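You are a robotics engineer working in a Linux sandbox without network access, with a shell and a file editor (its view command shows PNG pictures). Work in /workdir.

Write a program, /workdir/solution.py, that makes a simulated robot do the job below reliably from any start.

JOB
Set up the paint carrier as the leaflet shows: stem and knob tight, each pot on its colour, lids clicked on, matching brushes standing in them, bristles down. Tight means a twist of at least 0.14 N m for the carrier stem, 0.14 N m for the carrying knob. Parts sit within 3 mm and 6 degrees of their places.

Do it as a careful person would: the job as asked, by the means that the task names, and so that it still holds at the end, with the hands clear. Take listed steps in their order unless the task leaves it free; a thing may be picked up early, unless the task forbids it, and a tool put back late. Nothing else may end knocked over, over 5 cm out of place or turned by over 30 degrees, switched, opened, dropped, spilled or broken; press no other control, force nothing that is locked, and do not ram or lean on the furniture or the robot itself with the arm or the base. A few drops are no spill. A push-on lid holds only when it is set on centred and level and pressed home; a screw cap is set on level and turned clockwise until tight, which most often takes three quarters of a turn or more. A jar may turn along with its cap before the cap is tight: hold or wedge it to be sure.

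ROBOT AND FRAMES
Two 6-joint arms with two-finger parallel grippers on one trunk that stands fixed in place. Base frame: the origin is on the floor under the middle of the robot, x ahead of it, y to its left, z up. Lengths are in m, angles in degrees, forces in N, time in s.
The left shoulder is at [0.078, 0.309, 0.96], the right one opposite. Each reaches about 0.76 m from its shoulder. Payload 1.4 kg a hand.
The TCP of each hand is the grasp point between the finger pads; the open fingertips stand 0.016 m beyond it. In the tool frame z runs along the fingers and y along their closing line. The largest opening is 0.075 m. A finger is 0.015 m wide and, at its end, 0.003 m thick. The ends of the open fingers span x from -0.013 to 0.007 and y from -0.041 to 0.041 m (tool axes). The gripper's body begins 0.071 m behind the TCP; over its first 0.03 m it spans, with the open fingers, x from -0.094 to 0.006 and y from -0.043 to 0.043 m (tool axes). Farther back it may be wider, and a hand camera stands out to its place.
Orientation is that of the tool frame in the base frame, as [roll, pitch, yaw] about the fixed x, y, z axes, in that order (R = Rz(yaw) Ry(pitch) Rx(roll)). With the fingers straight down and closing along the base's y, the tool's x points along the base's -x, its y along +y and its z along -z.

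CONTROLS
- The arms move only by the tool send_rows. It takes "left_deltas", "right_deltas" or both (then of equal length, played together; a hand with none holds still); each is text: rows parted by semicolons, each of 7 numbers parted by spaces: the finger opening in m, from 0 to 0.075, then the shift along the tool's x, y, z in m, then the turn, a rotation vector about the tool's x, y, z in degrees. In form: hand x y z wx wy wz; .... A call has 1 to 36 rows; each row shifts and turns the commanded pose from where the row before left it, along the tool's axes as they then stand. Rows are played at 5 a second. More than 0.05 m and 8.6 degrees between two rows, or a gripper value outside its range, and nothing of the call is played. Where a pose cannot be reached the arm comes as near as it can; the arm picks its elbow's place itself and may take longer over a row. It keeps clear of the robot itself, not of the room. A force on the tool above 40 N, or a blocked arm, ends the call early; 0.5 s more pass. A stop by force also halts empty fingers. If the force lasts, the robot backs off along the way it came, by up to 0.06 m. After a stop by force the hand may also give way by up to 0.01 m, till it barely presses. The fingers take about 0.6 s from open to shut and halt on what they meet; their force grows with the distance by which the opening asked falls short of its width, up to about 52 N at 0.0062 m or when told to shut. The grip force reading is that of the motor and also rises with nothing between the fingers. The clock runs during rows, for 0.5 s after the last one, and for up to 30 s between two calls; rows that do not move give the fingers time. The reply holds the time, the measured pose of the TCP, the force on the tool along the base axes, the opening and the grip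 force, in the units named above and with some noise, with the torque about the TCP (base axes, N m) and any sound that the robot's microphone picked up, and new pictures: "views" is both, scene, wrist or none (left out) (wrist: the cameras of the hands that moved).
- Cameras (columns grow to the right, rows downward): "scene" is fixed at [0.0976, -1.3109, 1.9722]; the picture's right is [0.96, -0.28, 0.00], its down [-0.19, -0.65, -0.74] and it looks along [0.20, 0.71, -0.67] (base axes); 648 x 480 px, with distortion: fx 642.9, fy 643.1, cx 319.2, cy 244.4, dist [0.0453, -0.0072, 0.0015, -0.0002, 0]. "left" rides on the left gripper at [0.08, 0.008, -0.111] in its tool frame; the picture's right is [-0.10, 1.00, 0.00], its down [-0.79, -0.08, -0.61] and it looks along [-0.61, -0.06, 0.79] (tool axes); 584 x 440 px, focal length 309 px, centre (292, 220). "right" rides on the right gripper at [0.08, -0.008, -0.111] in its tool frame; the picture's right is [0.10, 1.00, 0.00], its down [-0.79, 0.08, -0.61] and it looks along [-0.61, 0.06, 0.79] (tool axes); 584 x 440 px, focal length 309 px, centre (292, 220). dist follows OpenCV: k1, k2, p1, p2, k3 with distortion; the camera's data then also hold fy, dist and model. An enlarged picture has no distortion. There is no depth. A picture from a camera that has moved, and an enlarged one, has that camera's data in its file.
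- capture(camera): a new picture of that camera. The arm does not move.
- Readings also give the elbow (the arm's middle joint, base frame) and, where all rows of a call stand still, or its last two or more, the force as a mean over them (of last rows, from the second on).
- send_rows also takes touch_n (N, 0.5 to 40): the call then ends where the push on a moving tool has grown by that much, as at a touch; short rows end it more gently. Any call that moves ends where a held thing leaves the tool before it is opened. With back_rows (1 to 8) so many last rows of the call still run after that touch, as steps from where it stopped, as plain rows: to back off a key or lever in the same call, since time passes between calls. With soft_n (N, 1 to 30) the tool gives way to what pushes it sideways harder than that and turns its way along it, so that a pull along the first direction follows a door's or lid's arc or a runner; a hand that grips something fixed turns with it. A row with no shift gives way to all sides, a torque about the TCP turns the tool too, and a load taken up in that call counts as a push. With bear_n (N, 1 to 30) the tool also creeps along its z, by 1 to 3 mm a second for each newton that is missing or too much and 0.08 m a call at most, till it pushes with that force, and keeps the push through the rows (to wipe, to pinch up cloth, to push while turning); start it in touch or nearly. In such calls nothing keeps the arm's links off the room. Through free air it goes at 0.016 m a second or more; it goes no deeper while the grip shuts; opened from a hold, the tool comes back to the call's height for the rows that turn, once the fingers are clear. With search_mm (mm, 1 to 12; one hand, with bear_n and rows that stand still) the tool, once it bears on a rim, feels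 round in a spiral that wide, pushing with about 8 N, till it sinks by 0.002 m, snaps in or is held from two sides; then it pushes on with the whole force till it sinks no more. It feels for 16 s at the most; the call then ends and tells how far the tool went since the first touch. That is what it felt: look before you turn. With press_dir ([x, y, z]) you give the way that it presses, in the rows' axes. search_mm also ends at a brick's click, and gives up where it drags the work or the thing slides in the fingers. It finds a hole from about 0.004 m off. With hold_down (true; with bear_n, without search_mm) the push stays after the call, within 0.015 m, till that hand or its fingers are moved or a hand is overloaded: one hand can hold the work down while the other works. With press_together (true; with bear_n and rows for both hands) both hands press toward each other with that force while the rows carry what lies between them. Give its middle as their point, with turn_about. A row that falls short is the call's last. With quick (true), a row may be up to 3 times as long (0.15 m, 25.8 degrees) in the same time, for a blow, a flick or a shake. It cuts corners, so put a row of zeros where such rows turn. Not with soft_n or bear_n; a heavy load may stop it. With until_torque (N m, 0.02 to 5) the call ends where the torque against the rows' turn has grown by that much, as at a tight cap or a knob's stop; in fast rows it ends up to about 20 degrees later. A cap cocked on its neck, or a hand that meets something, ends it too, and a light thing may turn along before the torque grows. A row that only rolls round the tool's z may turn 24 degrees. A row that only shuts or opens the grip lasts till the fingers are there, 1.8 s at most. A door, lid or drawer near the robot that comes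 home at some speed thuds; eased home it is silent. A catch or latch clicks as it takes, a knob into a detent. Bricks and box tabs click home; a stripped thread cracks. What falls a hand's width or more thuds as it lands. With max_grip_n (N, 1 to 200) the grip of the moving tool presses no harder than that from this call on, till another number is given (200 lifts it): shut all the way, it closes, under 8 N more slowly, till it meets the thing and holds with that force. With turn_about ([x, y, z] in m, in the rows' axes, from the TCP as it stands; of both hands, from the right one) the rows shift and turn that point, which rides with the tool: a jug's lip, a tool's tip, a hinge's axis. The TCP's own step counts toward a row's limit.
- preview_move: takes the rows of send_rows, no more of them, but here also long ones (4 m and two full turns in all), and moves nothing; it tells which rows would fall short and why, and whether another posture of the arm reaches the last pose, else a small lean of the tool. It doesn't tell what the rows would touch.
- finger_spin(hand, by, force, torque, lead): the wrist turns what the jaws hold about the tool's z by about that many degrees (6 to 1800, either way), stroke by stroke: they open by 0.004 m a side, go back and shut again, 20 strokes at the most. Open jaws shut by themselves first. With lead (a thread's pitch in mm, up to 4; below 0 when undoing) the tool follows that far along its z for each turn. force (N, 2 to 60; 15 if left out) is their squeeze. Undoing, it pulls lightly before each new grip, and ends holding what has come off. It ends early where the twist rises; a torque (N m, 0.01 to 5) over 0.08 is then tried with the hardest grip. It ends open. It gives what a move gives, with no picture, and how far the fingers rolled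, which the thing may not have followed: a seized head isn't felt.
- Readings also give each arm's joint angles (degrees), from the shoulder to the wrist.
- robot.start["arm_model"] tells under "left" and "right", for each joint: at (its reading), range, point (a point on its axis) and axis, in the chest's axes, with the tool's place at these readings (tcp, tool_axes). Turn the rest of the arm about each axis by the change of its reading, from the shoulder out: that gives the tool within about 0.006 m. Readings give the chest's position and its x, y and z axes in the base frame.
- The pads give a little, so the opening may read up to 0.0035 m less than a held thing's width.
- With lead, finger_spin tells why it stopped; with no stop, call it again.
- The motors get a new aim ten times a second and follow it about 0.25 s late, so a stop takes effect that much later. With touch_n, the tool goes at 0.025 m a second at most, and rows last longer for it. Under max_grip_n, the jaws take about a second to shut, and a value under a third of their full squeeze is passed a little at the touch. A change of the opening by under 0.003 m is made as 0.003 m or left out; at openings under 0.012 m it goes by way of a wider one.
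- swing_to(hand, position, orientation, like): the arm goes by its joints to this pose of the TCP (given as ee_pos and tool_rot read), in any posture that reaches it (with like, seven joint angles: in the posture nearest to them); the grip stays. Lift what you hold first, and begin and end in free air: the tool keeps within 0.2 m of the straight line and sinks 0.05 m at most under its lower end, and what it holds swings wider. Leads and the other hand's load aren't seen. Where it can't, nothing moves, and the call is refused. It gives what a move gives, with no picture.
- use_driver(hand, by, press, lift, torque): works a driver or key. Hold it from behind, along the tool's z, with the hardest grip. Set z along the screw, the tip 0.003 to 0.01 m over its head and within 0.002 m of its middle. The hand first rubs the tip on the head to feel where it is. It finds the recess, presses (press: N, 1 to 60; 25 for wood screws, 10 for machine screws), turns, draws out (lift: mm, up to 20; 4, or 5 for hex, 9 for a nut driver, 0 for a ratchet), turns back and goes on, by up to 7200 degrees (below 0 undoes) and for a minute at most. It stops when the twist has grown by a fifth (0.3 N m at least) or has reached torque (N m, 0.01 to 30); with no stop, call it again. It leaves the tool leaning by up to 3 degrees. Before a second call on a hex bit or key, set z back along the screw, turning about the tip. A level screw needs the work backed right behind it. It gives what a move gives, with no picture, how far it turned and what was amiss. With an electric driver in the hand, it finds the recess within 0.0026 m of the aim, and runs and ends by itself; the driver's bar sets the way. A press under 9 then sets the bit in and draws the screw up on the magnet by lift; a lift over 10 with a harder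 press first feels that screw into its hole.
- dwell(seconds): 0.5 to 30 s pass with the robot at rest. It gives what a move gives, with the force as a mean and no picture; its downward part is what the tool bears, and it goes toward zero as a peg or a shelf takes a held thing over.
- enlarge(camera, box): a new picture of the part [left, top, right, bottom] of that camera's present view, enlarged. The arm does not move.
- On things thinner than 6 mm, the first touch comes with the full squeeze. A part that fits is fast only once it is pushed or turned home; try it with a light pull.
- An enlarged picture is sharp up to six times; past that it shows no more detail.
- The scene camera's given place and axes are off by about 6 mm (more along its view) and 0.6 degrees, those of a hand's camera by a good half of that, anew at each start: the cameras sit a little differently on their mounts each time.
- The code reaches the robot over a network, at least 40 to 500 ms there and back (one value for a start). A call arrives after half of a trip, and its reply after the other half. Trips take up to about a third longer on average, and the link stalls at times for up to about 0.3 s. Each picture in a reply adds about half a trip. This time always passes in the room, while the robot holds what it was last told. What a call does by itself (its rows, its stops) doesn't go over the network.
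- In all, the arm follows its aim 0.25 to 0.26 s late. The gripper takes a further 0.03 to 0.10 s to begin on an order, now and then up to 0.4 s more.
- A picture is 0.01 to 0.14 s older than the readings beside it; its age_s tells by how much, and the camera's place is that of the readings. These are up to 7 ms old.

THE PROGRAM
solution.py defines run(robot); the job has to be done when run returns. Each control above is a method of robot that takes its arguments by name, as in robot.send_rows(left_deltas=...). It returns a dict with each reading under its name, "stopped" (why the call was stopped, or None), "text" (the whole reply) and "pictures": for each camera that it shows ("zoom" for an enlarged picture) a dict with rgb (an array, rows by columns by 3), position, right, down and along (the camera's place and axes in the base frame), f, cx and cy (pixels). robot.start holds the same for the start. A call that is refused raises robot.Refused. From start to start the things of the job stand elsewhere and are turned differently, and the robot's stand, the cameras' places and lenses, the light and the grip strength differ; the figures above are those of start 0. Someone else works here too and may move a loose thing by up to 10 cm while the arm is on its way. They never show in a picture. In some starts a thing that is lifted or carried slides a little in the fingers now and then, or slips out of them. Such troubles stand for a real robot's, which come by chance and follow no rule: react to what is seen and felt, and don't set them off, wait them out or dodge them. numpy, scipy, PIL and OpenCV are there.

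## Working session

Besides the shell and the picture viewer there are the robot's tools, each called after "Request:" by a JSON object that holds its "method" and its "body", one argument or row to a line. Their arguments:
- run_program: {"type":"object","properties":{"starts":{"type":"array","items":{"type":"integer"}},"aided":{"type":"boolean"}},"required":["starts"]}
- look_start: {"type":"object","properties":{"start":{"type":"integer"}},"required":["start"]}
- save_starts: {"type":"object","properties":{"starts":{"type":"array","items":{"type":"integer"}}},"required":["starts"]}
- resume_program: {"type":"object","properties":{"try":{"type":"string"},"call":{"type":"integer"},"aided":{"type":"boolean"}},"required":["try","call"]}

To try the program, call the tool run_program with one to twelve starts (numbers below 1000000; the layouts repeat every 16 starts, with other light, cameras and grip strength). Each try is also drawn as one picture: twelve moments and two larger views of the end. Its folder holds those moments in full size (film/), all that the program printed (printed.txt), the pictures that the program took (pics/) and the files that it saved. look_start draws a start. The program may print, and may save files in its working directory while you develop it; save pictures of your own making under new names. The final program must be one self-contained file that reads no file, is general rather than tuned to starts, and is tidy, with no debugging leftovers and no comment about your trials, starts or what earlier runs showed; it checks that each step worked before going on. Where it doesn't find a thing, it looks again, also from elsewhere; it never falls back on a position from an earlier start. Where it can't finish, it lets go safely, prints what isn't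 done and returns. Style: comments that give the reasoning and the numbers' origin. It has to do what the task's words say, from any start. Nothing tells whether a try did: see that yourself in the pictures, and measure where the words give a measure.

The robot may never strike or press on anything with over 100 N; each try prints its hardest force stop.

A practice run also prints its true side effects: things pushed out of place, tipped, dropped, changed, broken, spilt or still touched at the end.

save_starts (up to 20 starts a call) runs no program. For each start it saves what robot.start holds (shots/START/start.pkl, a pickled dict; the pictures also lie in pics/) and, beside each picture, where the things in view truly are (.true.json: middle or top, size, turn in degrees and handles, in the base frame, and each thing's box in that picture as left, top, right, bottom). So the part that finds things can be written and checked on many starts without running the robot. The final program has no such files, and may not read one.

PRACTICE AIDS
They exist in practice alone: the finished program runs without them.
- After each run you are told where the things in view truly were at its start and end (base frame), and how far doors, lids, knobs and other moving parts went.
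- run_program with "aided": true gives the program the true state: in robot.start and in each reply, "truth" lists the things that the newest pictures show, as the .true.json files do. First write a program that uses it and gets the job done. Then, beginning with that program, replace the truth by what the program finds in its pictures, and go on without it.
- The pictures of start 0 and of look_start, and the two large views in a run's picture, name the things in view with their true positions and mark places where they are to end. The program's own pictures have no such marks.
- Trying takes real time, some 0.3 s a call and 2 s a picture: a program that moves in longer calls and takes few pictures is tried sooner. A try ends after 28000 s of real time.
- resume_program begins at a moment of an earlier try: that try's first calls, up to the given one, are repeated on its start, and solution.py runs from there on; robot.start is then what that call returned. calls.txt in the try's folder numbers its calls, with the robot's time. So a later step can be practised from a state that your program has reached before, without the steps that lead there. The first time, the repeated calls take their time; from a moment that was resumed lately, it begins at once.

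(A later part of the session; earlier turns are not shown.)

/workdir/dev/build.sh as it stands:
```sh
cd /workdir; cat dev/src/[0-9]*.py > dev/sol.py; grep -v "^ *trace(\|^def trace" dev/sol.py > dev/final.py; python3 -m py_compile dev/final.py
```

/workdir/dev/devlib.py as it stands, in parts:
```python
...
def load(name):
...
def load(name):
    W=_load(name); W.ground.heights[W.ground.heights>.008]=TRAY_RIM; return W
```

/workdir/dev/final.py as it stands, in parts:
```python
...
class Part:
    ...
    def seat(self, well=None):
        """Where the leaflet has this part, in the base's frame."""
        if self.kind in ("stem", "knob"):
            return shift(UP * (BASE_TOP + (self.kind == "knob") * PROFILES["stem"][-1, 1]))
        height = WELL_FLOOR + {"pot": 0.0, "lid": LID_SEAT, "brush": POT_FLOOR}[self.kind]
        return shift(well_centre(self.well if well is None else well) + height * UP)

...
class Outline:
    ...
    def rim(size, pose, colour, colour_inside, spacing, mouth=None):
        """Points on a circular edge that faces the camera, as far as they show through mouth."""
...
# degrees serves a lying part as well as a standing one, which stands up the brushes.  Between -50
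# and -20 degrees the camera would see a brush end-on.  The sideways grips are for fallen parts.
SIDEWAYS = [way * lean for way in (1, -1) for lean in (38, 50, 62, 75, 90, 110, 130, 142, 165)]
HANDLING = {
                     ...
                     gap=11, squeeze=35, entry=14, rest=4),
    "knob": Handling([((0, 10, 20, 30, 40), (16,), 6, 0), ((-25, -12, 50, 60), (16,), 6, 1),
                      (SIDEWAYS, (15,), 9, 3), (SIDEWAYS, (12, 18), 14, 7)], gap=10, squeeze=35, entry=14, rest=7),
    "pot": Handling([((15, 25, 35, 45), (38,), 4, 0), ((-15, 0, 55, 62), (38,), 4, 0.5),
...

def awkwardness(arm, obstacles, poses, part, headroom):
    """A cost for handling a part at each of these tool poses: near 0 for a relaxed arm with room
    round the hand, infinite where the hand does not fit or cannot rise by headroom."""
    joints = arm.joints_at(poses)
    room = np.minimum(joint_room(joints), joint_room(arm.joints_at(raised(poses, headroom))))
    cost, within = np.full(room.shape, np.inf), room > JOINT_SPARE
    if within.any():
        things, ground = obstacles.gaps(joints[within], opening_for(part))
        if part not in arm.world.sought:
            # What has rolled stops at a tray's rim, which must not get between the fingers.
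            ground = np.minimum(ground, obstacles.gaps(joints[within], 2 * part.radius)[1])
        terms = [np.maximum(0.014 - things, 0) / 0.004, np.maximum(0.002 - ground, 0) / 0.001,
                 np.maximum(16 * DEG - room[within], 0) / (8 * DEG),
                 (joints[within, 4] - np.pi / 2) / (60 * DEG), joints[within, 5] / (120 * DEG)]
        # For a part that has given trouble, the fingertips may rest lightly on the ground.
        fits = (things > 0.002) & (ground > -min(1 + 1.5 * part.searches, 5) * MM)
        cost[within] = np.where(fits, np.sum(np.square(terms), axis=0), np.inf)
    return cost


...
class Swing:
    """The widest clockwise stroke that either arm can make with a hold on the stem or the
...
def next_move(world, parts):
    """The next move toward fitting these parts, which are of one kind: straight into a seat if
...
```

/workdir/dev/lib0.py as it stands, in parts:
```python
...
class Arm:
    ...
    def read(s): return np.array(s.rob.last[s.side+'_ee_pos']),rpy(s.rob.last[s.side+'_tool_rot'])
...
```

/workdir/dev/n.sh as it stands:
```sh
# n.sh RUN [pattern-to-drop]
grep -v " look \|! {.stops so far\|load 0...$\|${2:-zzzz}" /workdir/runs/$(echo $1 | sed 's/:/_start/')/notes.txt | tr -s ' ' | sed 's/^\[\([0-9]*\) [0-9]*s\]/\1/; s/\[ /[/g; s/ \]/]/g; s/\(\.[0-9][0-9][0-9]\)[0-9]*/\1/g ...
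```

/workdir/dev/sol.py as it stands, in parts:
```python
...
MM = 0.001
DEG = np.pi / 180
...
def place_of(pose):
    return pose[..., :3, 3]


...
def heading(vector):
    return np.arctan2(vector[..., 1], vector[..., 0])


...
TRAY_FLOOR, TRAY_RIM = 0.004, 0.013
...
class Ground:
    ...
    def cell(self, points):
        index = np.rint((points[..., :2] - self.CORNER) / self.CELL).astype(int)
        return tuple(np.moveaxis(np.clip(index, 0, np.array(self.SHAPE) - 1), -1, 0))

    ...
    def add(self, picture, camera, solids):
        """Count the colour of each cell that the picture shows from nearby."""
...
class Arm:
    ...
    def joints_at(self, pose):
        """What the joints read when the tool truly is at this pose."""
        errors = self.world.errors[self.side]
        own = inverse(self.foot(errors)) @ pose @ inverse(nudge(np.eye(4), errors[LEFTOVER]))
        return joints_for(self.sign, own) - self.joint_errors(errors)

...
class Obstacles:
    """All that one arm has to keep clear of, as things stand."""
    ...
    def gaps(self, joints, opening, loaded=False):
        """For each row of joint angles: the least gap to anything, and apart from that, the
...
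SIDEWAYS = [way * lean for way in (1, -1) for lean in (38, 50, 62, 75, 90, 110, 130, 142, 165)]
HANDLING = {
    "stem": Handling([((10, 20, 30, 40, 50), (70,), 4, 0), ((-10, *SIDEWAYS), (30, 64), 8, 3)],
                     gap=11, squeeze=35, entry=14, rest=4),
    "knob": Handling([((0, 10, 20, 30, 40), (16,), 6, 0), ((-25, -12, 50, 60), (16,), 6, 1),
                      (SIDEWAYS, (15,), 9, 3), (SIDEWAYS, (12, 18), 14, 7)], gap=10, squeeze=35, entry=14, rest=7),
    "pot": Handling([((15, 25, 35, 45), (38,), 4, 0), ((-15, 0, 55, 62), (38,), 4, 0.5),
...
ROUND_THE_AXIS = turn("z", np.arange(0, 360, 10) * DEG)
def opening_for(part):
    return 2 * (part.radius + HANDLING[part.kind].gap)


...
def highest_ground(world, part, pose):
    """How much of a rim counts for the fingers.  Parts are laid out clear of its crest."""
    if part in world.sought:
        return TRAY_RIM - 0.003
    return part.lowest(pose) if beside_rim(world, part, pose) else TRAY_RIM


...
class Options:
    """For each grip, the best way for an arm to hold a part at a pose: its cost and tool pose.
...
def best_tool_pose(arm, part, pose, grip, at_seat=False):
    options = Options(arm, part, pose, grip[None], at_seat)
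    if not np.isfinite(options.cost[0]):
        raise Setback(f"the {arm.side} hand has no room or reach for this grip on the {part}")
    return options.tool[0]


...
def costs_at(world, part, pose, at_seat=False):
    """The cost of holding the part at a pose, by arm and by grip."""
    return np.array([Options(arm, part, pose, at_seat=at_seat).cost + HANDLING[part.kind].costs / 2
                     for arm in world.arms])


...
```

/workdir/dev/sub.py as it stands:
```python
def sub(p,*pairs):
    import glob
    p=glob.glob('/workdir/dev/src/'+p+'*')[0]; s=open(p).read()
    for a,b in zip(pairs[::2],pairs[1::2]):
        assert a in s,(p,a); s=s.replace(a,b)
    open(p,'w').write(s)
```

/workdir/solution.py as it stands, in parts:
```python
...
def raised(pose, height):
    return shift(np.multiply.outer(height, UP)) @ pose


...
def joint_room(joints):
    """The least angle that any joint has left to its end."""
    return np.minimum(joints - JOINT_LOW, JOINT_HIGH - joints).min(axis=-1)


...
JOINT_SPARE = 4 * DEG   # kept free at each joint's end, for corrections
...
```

```bash
cd /workdir; sed -n '/^class Obstacles/,/^def /p' solution.py | head -90; for d in runs/04[3-6]_start*; do s=${d##*start}; if [ $((s%16)) = 12 ]; then echo $d; grep -i "^Setback" $d/printed.txt; fi; done; echo; grep -h "^Setback" runs/04[3-6]_start*/printed.txt | sed 's/[0-9.]\+/N/g' | sort | uniq -c
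```

```text
class Obstacles:
    """All that one arm has to keep clear of, as things stand."""

    def __init__(self, arm, without=(), highest_ground=np.inf):
        self.arm, self.highest_ground = arm, highest_ground
        self.solids = arm.world.solids(without) + arm.world.fixtures
        self.solids += [other.body() for other in arm.world.arms if other is not arm and other not in without]

    def gaps(self, joints, opening, loaded=False):
        """For each row of joint angles: the least gap to anything, and apart from that, the
        gap between the ground and the fingertips or their load."""
        arm = self.arm
        balls = hand_balls(arm.sign, opening)
        if loaded and arm.holding is not None:
            balls = np.r_[balls, arm.holding.balls(arm.mount() @ arm.holding.pose)]
        hand = apply(arm.pose_at(joints), balls[:, :3])
        links, link_radii = arm.links(joints)
        centres, radii = np.concatenate([hand, links], axis=1), np.r_[balls[:, 3], link_radii]
        ground = centres[..., 2] - radii - np.minimum(arm.world.ground.height(centres), self.highest_ground)
        tips = radii < 0.004
        gaps = [solid.distance(centres) - radii for solid in self.solids] + [ground[:, ~tips]]
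        # By its readings, the robot stops a hand this near to its shoulder, its bar or the mast.
        as_read = apply(forward(arm.sign, joints), balls[:, :3])
        gaps += [length((as_read - shoulder(arm.sign))[..., :2]) - balls[:, 3] - 0.075,
                 Box(BAR_POSE, BAR_SIZE).distance(as_read) - balls[:, 3] - 0.013, as_read[..., 0] - 0.06]
        return np.min([gap.min(axis=1) for gap in gaps], axis=0), ground[:, tips].min(axis=1)


def ladder(arm, joints):
runs/043_start204
Setback: the left hand has no room or reach for this grip on the lid
runs/044_start220
Setback: the fingers shut to 0.0468 m, which is not the knob's width
Setback: the fingers shut to 0.0173 m, which is not the blue brush's width
runs/046_start236
Setback: the fingers shut to 0.0433 m, which is not the knob's width
Setback: the fingers shut to 0.0433 m, which is not the knob's width
Setback: the fingers shut to 0.0437 m, which is not the knob's width
Setback: the fingers shut to 0.0437 m, which is not the knob's width
Setback: a straight move lies outside the right arm's range

      1 Setback: a straight move lies outside the right arm's range
      4 Setback: no grip takes the lid from where it lies to its place
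      1 Setback: the base is not seen where it was
      1 Setback: the fingers shut to N m, which is not the blue brush's width
      5 Setback: the fingers shut to N m, which is not the knob's width
      1 Setback: the green brush is not seen standing straight in its pot
      2 Setback: the green brush is not seen where it was
      1 Setback: the left hand has no room or reach for this grip on the lid
      1 Setback: the left hand has no room or reach for this grip on the red pot
      1 Setback: the left hand has no room or reach for this grip on the stem
      1 Setback: the left hand has no room or reach for this grip on the yellow pot
      1 Setback: the lid is not seen between the fingers
      1 Setback: the lid is not seen where it was
      1 Setback: the right camera does not find the carrier's base
      1 Setback: the right hand has no room or reach for this grip on the green brush
      1 Setback: the stem is not seen where it was
```

```bash
cd /workdir; cat dev/why.py; cat dev/full.py; ls runs/044_start220 | head -20; grep -n "^TRAY_\|^FINGER\|TRAY_RIM =" -A1 solution.py | head -20; sed -n 760,775p solution.py; sed -n 1725,1752p solution.py; cat dev/sub.py
```

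```text
# why.py RUN state partname: why no grip
import sys; sys.path.insert(0,'/workdir/dev')
from devlib import *
from relook import find
W=load(find(sys.argv[1])+'/s/%04d.pkl'%int(sys.argv[2])); part=[p for p in W.parts if str(p)==sys.argv[3] and p.state=='loose'][0]; H=HANDLING[part.kind]
print(part,part.state,part.middle(part.pose),part.pose[:3,2],'ground',W.ground.height(part.middle(part.pose)))
for arm in W.arms:
    poses=part.pose@ROUND_THE_AXIS@H.grips[:,None]; j=arm.joints_at(poses); room=np.minimum(joint_room(j),joint_room(arm.joints_at(raised(poses,.03)))); ok=(room>JOINT_SPARE)&(np.abs(poses[...,2,1])<.35)
    out=[]
    for g in range(len(H.grips)):
        if ok[g].any():
            t,gr=Obstacles(arm,[part]+W.arms,highest_ground(W,part,part.pose)).gaps(j[g][ok[g]],opening_for(part)); i=np.argmax(np.minimum(t-.002,gr+.001))
            if t[i]>-.012: out.append('%d:%.0f/%.0f'%(round(H.leans[g]/DEG),t[i]/MM,gr[i]/MM))
    print(' ',arm.side,*out)
t=time.time()
try: m=next_move(W,[part]); print(' ',round(m.cost,1),m.part,m.arm.side,round(HANDLING[m.part.kind].leans[m.grip]/DEG),m.turn,None if m.relay is None else (m.part.middle(m.relay),m.relay[:3,2]),'%.0fs'%(time.time()-t))
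except Setback as e: print(e)
import sys; sys.path.insert(0,'/workdir/dev')
from devlib import *
run=wrap_run(sol.run)
calls.txt
film
film.png
log.pkl
notes.txt
p
pics
printed.txt
s
solution.py
w
142:FINGER = np.array([[16, -6, 3], [0, -19, 6], [-20, -35, 11], [-42, -56, 19], [-52, -75, 24],
143-                   [-58, -96, 24], [-70, -96, 24]]) * MM
144:FINGER_BACK = 0.007
145-WIDE_OPEN = 0.075
--
288:TRAY_FLOOR, TRAY_RIM = 0.004, 0.013
289-LEAFLET_SIZE = (0.425, 0.31, 0.08)      # an A3 sheet and the prop behind it
    def put(self, part, pose, spread):
        """Start afresh on a loose part."""
        slot = self.slot[part]
        self.spread[slot, :] = self.spread[:, slot] = 0.0
        self.spread[slot, slot] = spread
        part.state, part.pose, part.misses, part.fast = "loose", pose, 0, False

    def lose(self, part, pose):
        """Note that a part is somewhere near this pose, and no longer sure to be the right way up."""
        part.state, part.pose = "lost", pose
        self.sought.discard(part)

    # ---- the filter ------------------------------------------------------------------

    def begin_picture(self, arm):
        """Forget the last picture's leftover twist, and let the arm's model drift a little,
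    world.ground_part(part)
    return True


def search(world, part):
    """Look for a part where it was last seen, round about there, then all over the table.
    Each search for it takes other viewpoints than the one before."""
    views, first = [], part.searches % 4
    part.searches += 1
    if part not in world.sought:
        part.state = "lost"
    if part.pose is not None:
        spot = part.middle(part.pose) * [1, 1, 0]
        views += [(nearest_arm(world, spot), spot, first + attempt) for attempt in range(3)]
        views += [(nearest_arm(world, spot), spot + offset, first) for offset in circle(0.12, 0, 4)]
    views += [(arm, spot, first) for arm in world.arms for spot in SWEEP * [1, arm.sign, 1]]
    for arm, spot, attempt in views:
        if not go_to_view(arm, spot, attempt):
            continue
        if part in arm.look():
            return
        pose = None if part is world.base else locate([Sighting(arm, part)])
        if pose is not None and examine(world, part, part.middle(pose)):
            return
    raise Setback(f"the {part} is nowhere to be seen")


def in_place(world, part, pose):
def sub(p,*pairs):
    import glob
    p=glob.glob('/workdir/dev/src/'+p+'*')[0]; s=open(p).read()
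    for a,b in zip(pairs[::2],pairs[1::2]):
        assert a in s,(p,a); s=s.replace(a,b)
    open(p,'w').write(s)
```

```bash
cd /workdir; cat > dev/rimcheck.py <<'E'
# how would a rim-between-the-fingers check change the first picks?
import sys, glob; sys.path.insert(0,'/workdir/dev')
from devlib import *
for d in sys.argv[1:]:
    for f in sorted(glob.glob(d+'/s/*.pkl')):
        W=load(f)
        if W.surveyed: break
    out=[]
    for part in W.parts[1:]:
        if part.state!='loose': continue
        a=costs_at(W,part,part.pose)
        arm_i,g=np.unravel_index(a.argmin(),a.shape); arm=W.arms[arm_i]
        if not np.isfinite(a.min()): out.append(f'{part} inf'); continue
        tool=best_tool_pose(arm,part,part.pose,HANDLING[part.kind].grips[g])
        ob=Obstacles(arm,[part]+W.arms,highest_ground(W,part,part.pose))
        shut=ob.gaps(arm.joints_at(tool[None]),2*part.radius)[1][0]; op=ob.gaps(arm.joints_at(tool[None]),opening_for(part))[1][0]
        W.sought.discard(part); b=costs_at(W,part,part.pose); W.sought.add(part)
        if abs(b.min()-a.min())>0.3 or shut<op-0.001 and shut<0.002: out.append(f'{part} {a.min():.1f}->{b.min():.1f} open {op/MM:.0f} shut {shut/MM:.0f}')
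    print(d[-12:],'; '.join(out),flush=True)
E
timeout 550 python dev/rimcheck.py runs/043_start204 runs/044_start220 runs/045_start22[3-8]
```

```text
043_start204 knob 0.0->3.5 open 2 shut -2
044_start220 knob 0.1->3.5 open 6 shut -0
045_start223 
045_start224 
045_start225 
045_start226 
045_start227 
045_start228 
```

```bash
cd /workdir; cat > dev/rimcheck2.py <<'E'
import sys, glob; sys.path.insert(0,'/workdir/dev')
from devlib import *
for d in sys.argv[1:]:
    for f in sorted(glob.glob(d+'/s/*.pkl')):
        W=load(f)
        if W.surveyed: break
    part=W.knob; H=HANDLING['knob']; arm=W.arms[0]
    print(d, place_of(part.pose).round(3))
    c=W.ground.cell(place_of(part.pose)); print((W.ground.heights[c[0]-8:c[0]+9:1,c[1]-8:c[1]+9]/MM).astype(int)[[0,2,3,4,5,6,8,12]])
    poses=part.pose@ROUND_THE_AXIS@H.grips[:,None]; ob=Obstacles(arm,[part]+W.arms,TRAY_RIM-.003)
    cost=Options(arm,part,part.pose).round
    for g in range(9):
        row=[]
        for k in np.flatnonzero(cost[g]<5):
            j=arm.joints_at(poses[g,k][None]); row.append('%d:%.1f(%.0f/%.0f)'%(heading(poses[g,k][:3,1])/DEG,cost[g,k],ob.gaps(j,opening_for(part))[1][0]/MM,ob.gaps(j,.04)[1][0]/MM))
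        print(round(H.leans[g]/DEG),*row)
E
timeout 550 python dev/rimcheck2.py runs/044_start220; sh dev/n.sh 044:220 | grep -i -m12 "knob\|setback"; sh dev/n.sh 043:204 | grep -i -m8 "knob\|setback"
```

```text
runs/044_start220 [ 0.35 -0.53  0.  ]
[[ 0  0  0  0  0  0  0  0  0  0  0  0  0  0  0  0  0]
 [ 0  0  0  0  0  0  0  0  0  0  0  0  0  0  0  0  0]
 [ 0  0 13 13 13 13 13 13 13 13 13 13  0  0  0  0  0]
 [ 0 13 13 13 13 13 13 13 13 13 13 13 13 13 13 13 13]
 [13 13 13 13 13 13 13 13 13 13 13 13 13 13 13 13 13]
 [13 13 13 13 13 13 13 13 13 13 13 13 13 13 13 13 13]
 [13 13 13 13 13  4  4  4  4  4  4  4 13 13 13 13 13]
 [13 13 13 13 13  4  4  4  4  4  4  4  4  4  4  4  4]]
0 95:4.7(-0/-0) 105:4.7(-0/-0) 115:4.8(-0/-0) 125:4.9(-0/-0) 135:5.0(-0/-0) -24:4.9(-0/-0) -14:4.8(-0/-0) -4:0.2(6/-0) 5:0.1(6/-0) 15:4.7(-0/-0) 25:4.6(-0/-0) 35:4.6(-0/-0) 45:4.6(-0/-0) 55:4.6(-0/-0) 65:4.6(-0/-0) 75:4.6(-0/-0) 85:4.6(-0/-0)
10 155:4.8(-0/-1) 165:3.2(1/-1) -4:0.2(5/-1) 5:0.2(5/-1) 15:1.2(1/-1) 25:4.1(-0/-1)
20 -14:0.4(4/-2) -4:0.3(4/-2) 5:0.2(4/-2) 15:2.8(0/-2)
30 -34:1.9(1/-2) -14:0.6(4/-2) -4:0.4(4/-2) 5:0.3(4/-2) 15:1.2(1/-2)
40 145:1.9(2/-2) -14:0.8(4/-2) -4:0.6(4/-2) 5:0.4(4/-2) 15:0.3(2/-2)
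-25 145:2.3(1/-2) 165:0.9(2/-2) 175:1.4(4/-2) -14:2.1(1/-2) -4:0.2(4/-2) 5:0.7(4/-2) 15:2.1(2/-2)
-12 175:2.4(5/-1) -24:4.1(0/-1) -14:0.9(1/-1) -4:0.2(5/-1) 5:0.1(5/-1)
50 -24:3.3(2/-1) -14:1.4(5/-1) -4:4.5(5/-1) 5:0.6(5/-1)
60
188 MOVE 0.3 knob right None lean 20 turn 0.0 None
198 SETBACK the fingers shut to 0.046 m, which is not the knob's width
201 MOVE 3.3 knob right None lean 20 turn 0.0 None
237 gauge knob [0.09 0.43 6.65] 0.1 0.99
246 gauge knob [-0.42 0.05 7.05] 0.3 0.90
252 gauge knob [0.07 0.4 8.79] 0.2 0.91
258 gauge knob [0.52 0.87 8.27] 0.3 0.92
264 gauge knob [0.49 0.14 6.28] 0.2 0.90
270 gauge knob [0.17 -0.11 5.86] 0.2 0.90
276 gauge knob [0.31 1.38 6.81] 0.2 0.89
283 gauge knob [-0.4 1.89 6.19] 0.4 0.86
290 gauge knob [0.05 3.33 5.75] 0.6 0.89
187 MOVE 0.2 knob right None lean 20 turn 0.0 None
263 gauge knob [0.09 0.43 6.72] 0.2 0.96
272 gauge knob [-0.64 0.16 6.8] 0.0 0.88
279 gauge knob [-0.05 -0.95 7.91] 0.2 0.90
284 gauge knob [-0.6 0.13 5.87] 0.2 0.91
291 gauge knob [-0.47 0.12 7.43] 0.5 0.93
296 gauge knob [-0.38 -0.09 4.69] 0.7 0.89
301 gauge knob [-0.7 -0.05 4.24] 0.2 0.90
```

```bash
cd /workdir; cp dev/final.py dev/good_046.py; cat > dev/picks.py <<'E'
import sys, glob; sys.path.insert(0,'/workdir/dev')
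from devlib import *
for d in sys.argv[1:]:
    for f in sorted(glob.glob(d+'/s/*.pkl')):
        W=load(f)
        if W.surveyed: break
    for n,part in enumerate(W.parts[1:]):
        if part.state!='loose': continue
        a=costs_at(W,part,part.pose); i,g=np.unravel_index(a.argmin(),a.shape)
        k=Options(W.arms[i],part,part.pose).round[g].argmin()
        print(d[-12:],n,part,'%.1f'%a.min(),i,round(HANDLING[part.kind].leans[g]/DEG),HANDLING[part.kind].costs[g],k)
    W.stem.state='fitted'; W.stem.pose=W.stem.seat(); W.stem.fast=True
    m=next_move(W,[W.knob]); H=HANDLING['knob']; print(d[-12:],'move %.1f'%m.cost,m.arm.side,round(H.leans[m.grip]/DEG),H.costs[m.grip],m.relay is not None)
    W.knob.state='fitted'; W.knob.pose=W.knob.seat()
    s=Swing(W,W.knob); g=W.knob.tried[-1][1]; print(d[-12:],'swing',s.arm.side,round(H.leans[g]/DEG),H.costs[g],round(s.angle/DEG),flush=True)
E
R="$(ls -d runs/043_start* runs/044_start21[2-5] runs/044_start220)"
time python dev/picks.py $R > /tmp/before.txt
python - <<'E'
import sys; sys.path.insert(0,'/workdir/dev')
from sub import sub
import glob
f=[p for p in glob.glob('/workdir/dev/src/*.py') if 'def awkwardness' in open(p).read()][0].split('/')[-1]
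sub(f[:-3],'''        if part not in arm.world.sought:
            # What has rolled stops at a tray's rim, which must not get between the fingers.
            ground = np.minimum(ground, obstacles.gaps(joints[within], 2 * part.radius)[1])
''','''        # A part may lie against a tray's rim, which must not get between the fingers.
        ground = np.minimum(ground, obstacles.gaps(joints[within], 2 * part.radius)[1])
''','''((-25, -12, 50, 60), (16,), 6, 1),
''','''((-25, -12, 50, 60), (16,), 6, 1), ((10, 20, 30), (19,), 10, 3),
''','''The sideways grips are for fallen parts.
''','''The sideways grips are for fallen parts, and the
# knob's high grips keep the fingertips over a tray's rim.
''')
E
sh dev/build.sh; python dev/picks.py $R > /tmp/after.txt; diff /tmp/before.txt /tmp/after.txt | grep '^[<>]'; awk 'length>120' dev/final.py
```

```text
< 043_start200 7 lid 3.8 1 -12 1.0 30
> 043_start200 7 lid 6.8 1 -12 1.0 29
< 043_start200 10 lid 12.8 1 -12 1.0 31
> 043_start200 10 lid inf 0 0 0.0 0
< 043_start204 1 knob 0.0 0 20 0.0 30
> 043_start204 1 knob 1.5 0 30 3.0 32
< 043_start204 move 0.2 right 20 0.0 False
> 043_start204 move 3.2 right 20 3.0 False
< 044_start220 1 knob 0.1 0 0 0.0 27
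> 044_start220 1 knob 1.5 0 10 3.0 32
< 044_start220 move 0.4 right 20 0.0 False
> 044_start220 move 3.2 right 20 3.0 False
    "knob": Handling([((0, 10, 20, 30, 40), (16,), 6, 0), ((-25, -12, 50, 60), (16,), 6, 1), ((10, 20, 30), (19,), 10, 3),
real	0m43.948s
user	0m42.925s
sys	0m1.171s
```

```bash
cd /workdir; sed -n 268,284p solution.py; grep -l "no grip takes the lid" runs/04[3-6]*/printed.txt; for r in 043:200 044:200 044:216 045:232; do echo $r; sh dev/n.sh $r | grep "MOVE.*lid\|SETBACK" | cut -c1-100; done; cat > dev/rimcheck3.py <<'E'
import sys, glob; sys.path.insert(0,'/workdir/dev')
from devlib import *
for d in sys.argv[1:]:
    # the last state before the first lid is fitted
    for f in sorted(glob.glob(d+'/s/*.pkl')):
        W=load(f)
        if all(p.state=='fitted' for p in W.pots): break
    H=HANDLING['lid']; arm=W.arms[1]
    for part in W.lids:
        if costs_at(W,part,part.pose).min()<2: continue
        print(d[-12:], place_of(part.pose).round(3), 'even',W.ground.even[W.ground.cell(place_of(part.pose))],'cost %.1f'%costs_at(W,part,part.pose).min())
        poses=part.pose@ROUND_THE_AXIS@H.grips[:,None]; ob=Obstacles(arm,[part]+W.arms,TRAY_RIM-.003)
        j=arm.joints_at(poses); room=np.minimum(joint_room(j),joint_room(arm.joints_at(raised(poses,.03))))
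        for g in range(len(H.grips)):
            row=[]
            for k in np.flatnonzero(room[g]>JOINT_SPARE):
                t,o=ob.gaps(j[g,k][None],opening_for(part)); s=ob.gaps(j[g,k][None],2*part.radius)[1]
                if t[0]>.002 and o[0]>-.005: row.append('%d:r%.0f t%.0f(%.1f/%.1f)'%(heading(poses[g,k][:3,1])/DEG,room[g,k]/DEG,t[0]/MM,o[0]/MM,s[0]/MM))
            if row: print('  ',round(H.leans[g]/DEG),H.costs[g],*row[:8])
E
timeout 500 python dev/rimcheck3.py runs/043_start200 runs/044_start216 runs/045_start232
```

```text
# Convex bodies as rings (radius, height).
PROFILES = {
    "base": [(102.3, 0), (104, 1.7), (104, 27), (103, 28)],
    "stem": [(12.5, 0), (14, 1.5), (14, 83), (13, 84)],
    "knob": [(11, 0), (14.5, 0.9), (17.4, 3.5), (19.4, 7.5), (20, 12), (20, 20), (19.3, 24),
             (17.1, 27.5), (13.8, 29.9), (10, 30.6)],
    "pot": [(23.6, 0), (24, 0.4), (24, 52.8), (23.3, 54)],
    "lid": [(27.3, 0), (27.3, 15.2), (26.5, 16)],
    "brush": [(3, 0), (4.5, 4), (5, 10), (5.3, 33.5), (5.4, 100), (4.8, 132), (3.4, 135), (0.5, 136)],
}
PROFILES = {kind: np.array(rings, float) * MM for kind, rings in PROFILES.items()}
BASE_TOP, WELL_FLOOR, WELL_CIRCLE = 0.028, 0.012, 0.068
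WELL_MOUTH = (0.0247, 0.0270)
WELL_SPOT = (0.0169, 0.0122)
POT_MOUTH = (0.0225, 0.054)
LID_HOLE = (0.0063, 0.0105)
STUD = (0.004, 0.014)
runs/043_start200/printed.txt
runs/043_start201/printed.txt
043:200
297 SETBACK the base is not seen where it was
577 MOVE 2.7 lid right 3 lean 0 turn 0.0 None
621 MOVE 6.6 lid left 0 lean -12 turn 0.0 None
626 SETBACK the lid is not seen where it was
631 MOVE 3.0 lid left 4 lean 10 turn 0.0 None
669 MOVE 4.9 lid left 0 lean -12 turn 0.0 None
707 MOVE 7.7 lid right 2 lean -12 turn 0.0 None
743 SETBACK no grip takes the lid from where it lies to its place
744 SETBACK no grip takes the lid from where it lies to its place
747 MOVE 27.6 lid left 1 lean -25 turn 100.0 None
758 MOVE 23.5 lid left 1 lean -25 turn 0.0 None
044:200
73 SETBACK the stem is not seen where it was
479 MOVE 2.1 lid right 3 lean 0 turn 0.0 None
516 MOVE 4.9 lid left 4 lean -12 turn 0.0 None
551 MOVE 6.4 lid left 0 lean -25 turn 0.0 None
591 MOVE 7.3 lid right 2 lean -12 turn 0.0 None
623 MOVE 9.9 lid left 1 lean -25 turn 100.0 None
637 MOVE 6.3 lid left 1 lean -25 turn 0.0 None
044:216
480 MOVE 2.0 lid right 3 lean 0 turn 0.0 None
513 MOVE 4.3 lid left 4 lean -12 turn 0.0 None
550 MOVE 6.4 lid left 0 lean -25 turn 0.0 None
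583 MOVE 7.1 lid right 2 lean -12 turn 0.0 None
617 MOVE 9.9 lid left 1 lean -25 turn 100.0 None
629 MOVE 6.3 lid left 1 lean -25 turn 0.0 None
941 SETBACK the green brush is not seen standing straight in its pot
967 SETBACK the green brush is not seen where it was
045:232
460 MOVE 2.0 lid right 3 lean 0 turn 0.0 None
499 MOVE 4.3 lid left 0 lean -12 turn 0.0 None
536 MOVE 6.4 lid left 4 lean -25 turn 0.0 None
574 MOVE 7.1 lid right 2 lean -12 turn 0.0 None
607 MOVE 9.9 lid left 1 lean -25 turn 100.0 None
619 MOVE 6.3 lid left 1 lean -25 turn 0.0 None
043_start200 [ 0.22  0.22 -0.  ] even 0.005 cost 10.5
   -25 1.0 159:r28 t2(-1.1/-7.1) 9:r44 t3(-1.1/-1.1) 19:r42 t10(-1.1/-1.1) 29:r40 t8(-1.1/-3.8) 39:r38 t8(-3.8/-7.1)
   -12 1.0 159:r22 t2(-0.2/-6.2) 19:r36 t5(-0.2/-0.2) 29:r38 t11(-0.2/-1.4) 39:r39 t10(-1.4/-6.2)
043_start200 [0.21 0.3  0.  ] even 0.0 cost 3.7
   -25 1.0 89:r38 t15(-2.8/-0.4) 99:r38 t15(-0.4/-0.4) 109:r39 t14(-2.8/-2.8) 119:r40 t12(-2.8/-2.8) 129:r41 t9(-2.8/-2.8) 139:r42 t9(-2.8/-2.8) 149:r39 t8(0.5/-2.8) 19:r33 t4(3.2/3.2)
   -12 1.0 29:r28 t4(4.1/2.9) 39:r30 t8(2.9/-1.9)
   -38 3.0 89:r26 t6(-1.7/-1.7) 99:r26 t6(-1.7/1.7) 109:r27 t6(-1.7/-1.7) 119:r28 t6(-1.7/-1.7) 69:r27 t5(-1.7/-1.7) 79:r26 t6(-1.7/-1.7)
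043_start200 [0.21 0.39 0.  ] even 0.0 cost inf
   -25 1.0 93:r38 t11(-3.4/-3.4) 33:r32 t4(-2.4/-5.7)
   -38 3.0 113:r23 t3(-4.7/-4.7) 123:r23 t3(-4.7/-4.7) 133:r23 t3(-4.7/-4.7) 153:r26 t3(-3.1/-4.7) 63:r33 t3(-4.7/-4.7) 73:r30 t3(-4.7/-4.7) 83:r27 t3(-4.7/-4.7)
```

```bash
cd /workdir; python - <<'E'
import sys; sys.path.insert(0,'/workdir/dev')
from sub import sub
import glob
f=[p for p in glob.glob('/workdir/dev/src/*.py') if 'def awkwardness' in open(p).read()][0].split('/')[-1]
sub(f[:-3],'''((-25, -12, 50, 60), (16,), 6, 1), ((10, 20, 30), (19,), 10, 3),
                      (SIDEWAYS, (15,), 9, 3), (SIDEWAYS, (12, 18), 14, 7)], gap=10, squeeze=35, entry=14, rest=7),
''','''((-25, -12, 50, 60), (16,), 6, 1),
                      ((10, 20, 30), (19,), 10, 3), (SIDEWAYS, (15,), 9, 3), (SIDEWAYS, (12, 18), 14, 7)],
                     gap=10, squeeze=35, entry=14, rest=7),
''')
E
R="$(ls -d runs/044_start2{00,12,13,14,15,16,18,20,21,22} runs/045_start* 2>/dev/null || ls -d runs/044_start* runs/045_start*)"; echo $R | wc -w
sh dev/build.sh; python dev/picks.py $R > /tmp/after.txt; cp dev/good_046.py dev/sol.py; python dev/picks.py $R > /tmp/before.txt; sh dev/build.sh; diff /tmp/before.txt /tmp/after.txt | grep '^[<>]'; wc -l /tmp/before.txt /tmp/after.txt; awk 'length>120' dev/final.py; diff dev/good_046.py dev/final.py
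```

```text
22
< 044_start220 1 knob 0.1 0 0 0.0 27
> 044_start220 1 knob 1.5 0 10 3.0 32
< 044_start220 move 0.4 right 20 0.0 False
> 044_start220 move 3.2 right 20 3.0 False
  418 /tmp/before.txt
  418 /tmp/after.txt
  836 total
1840c1840,1841
< # and -20 degrees the camera would see a brush end-on.  The sideways grips are for fallen parts.
---
> # and -20 degrees the camera would see a brush end-on.  The sideways grips are for fallen parts, and the
> # knob's high grips keep the fingertips over a tray's rim.
1846c1847,1848
<                       (SIDEWAYS, (15,), 9, 3), (SIDEWAYS, (12, 18), 14, 7)], gap=10, squeeze=35, entry=14, rest=7),
---
>                       ((10, 20, 30), (19,), 10, 3), (SIDEWAYS, (15,), 9, 3), (SIDEWAYS, (12, 18), 14, 7)],
>                      gap=10, squeeze=35, entry=14, rest=7),
1882,1884c1884,1885
<         if part not in arm.world.sought:
<             # What has rolled stops at a tray's rim, which must not get between the fingers.
<             ground = np.minimum(ground, obstacles.gaps(joints[within], 2 * part.radius)[1])
---
>         # A part may lie against a tray's rim, which must not get between the fingers.
>         ground = np.minimum(ground, obstacles.gaps(joints[within], 2 * part.radius)[1])
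```

```bash
cd /workdir; sh dev/build.sh; cp dev/final.py solution.py; grep -c "trace" solution.py; python -c "import ast;ast.parse(open('solution.py').read())"
```

```text
0
```

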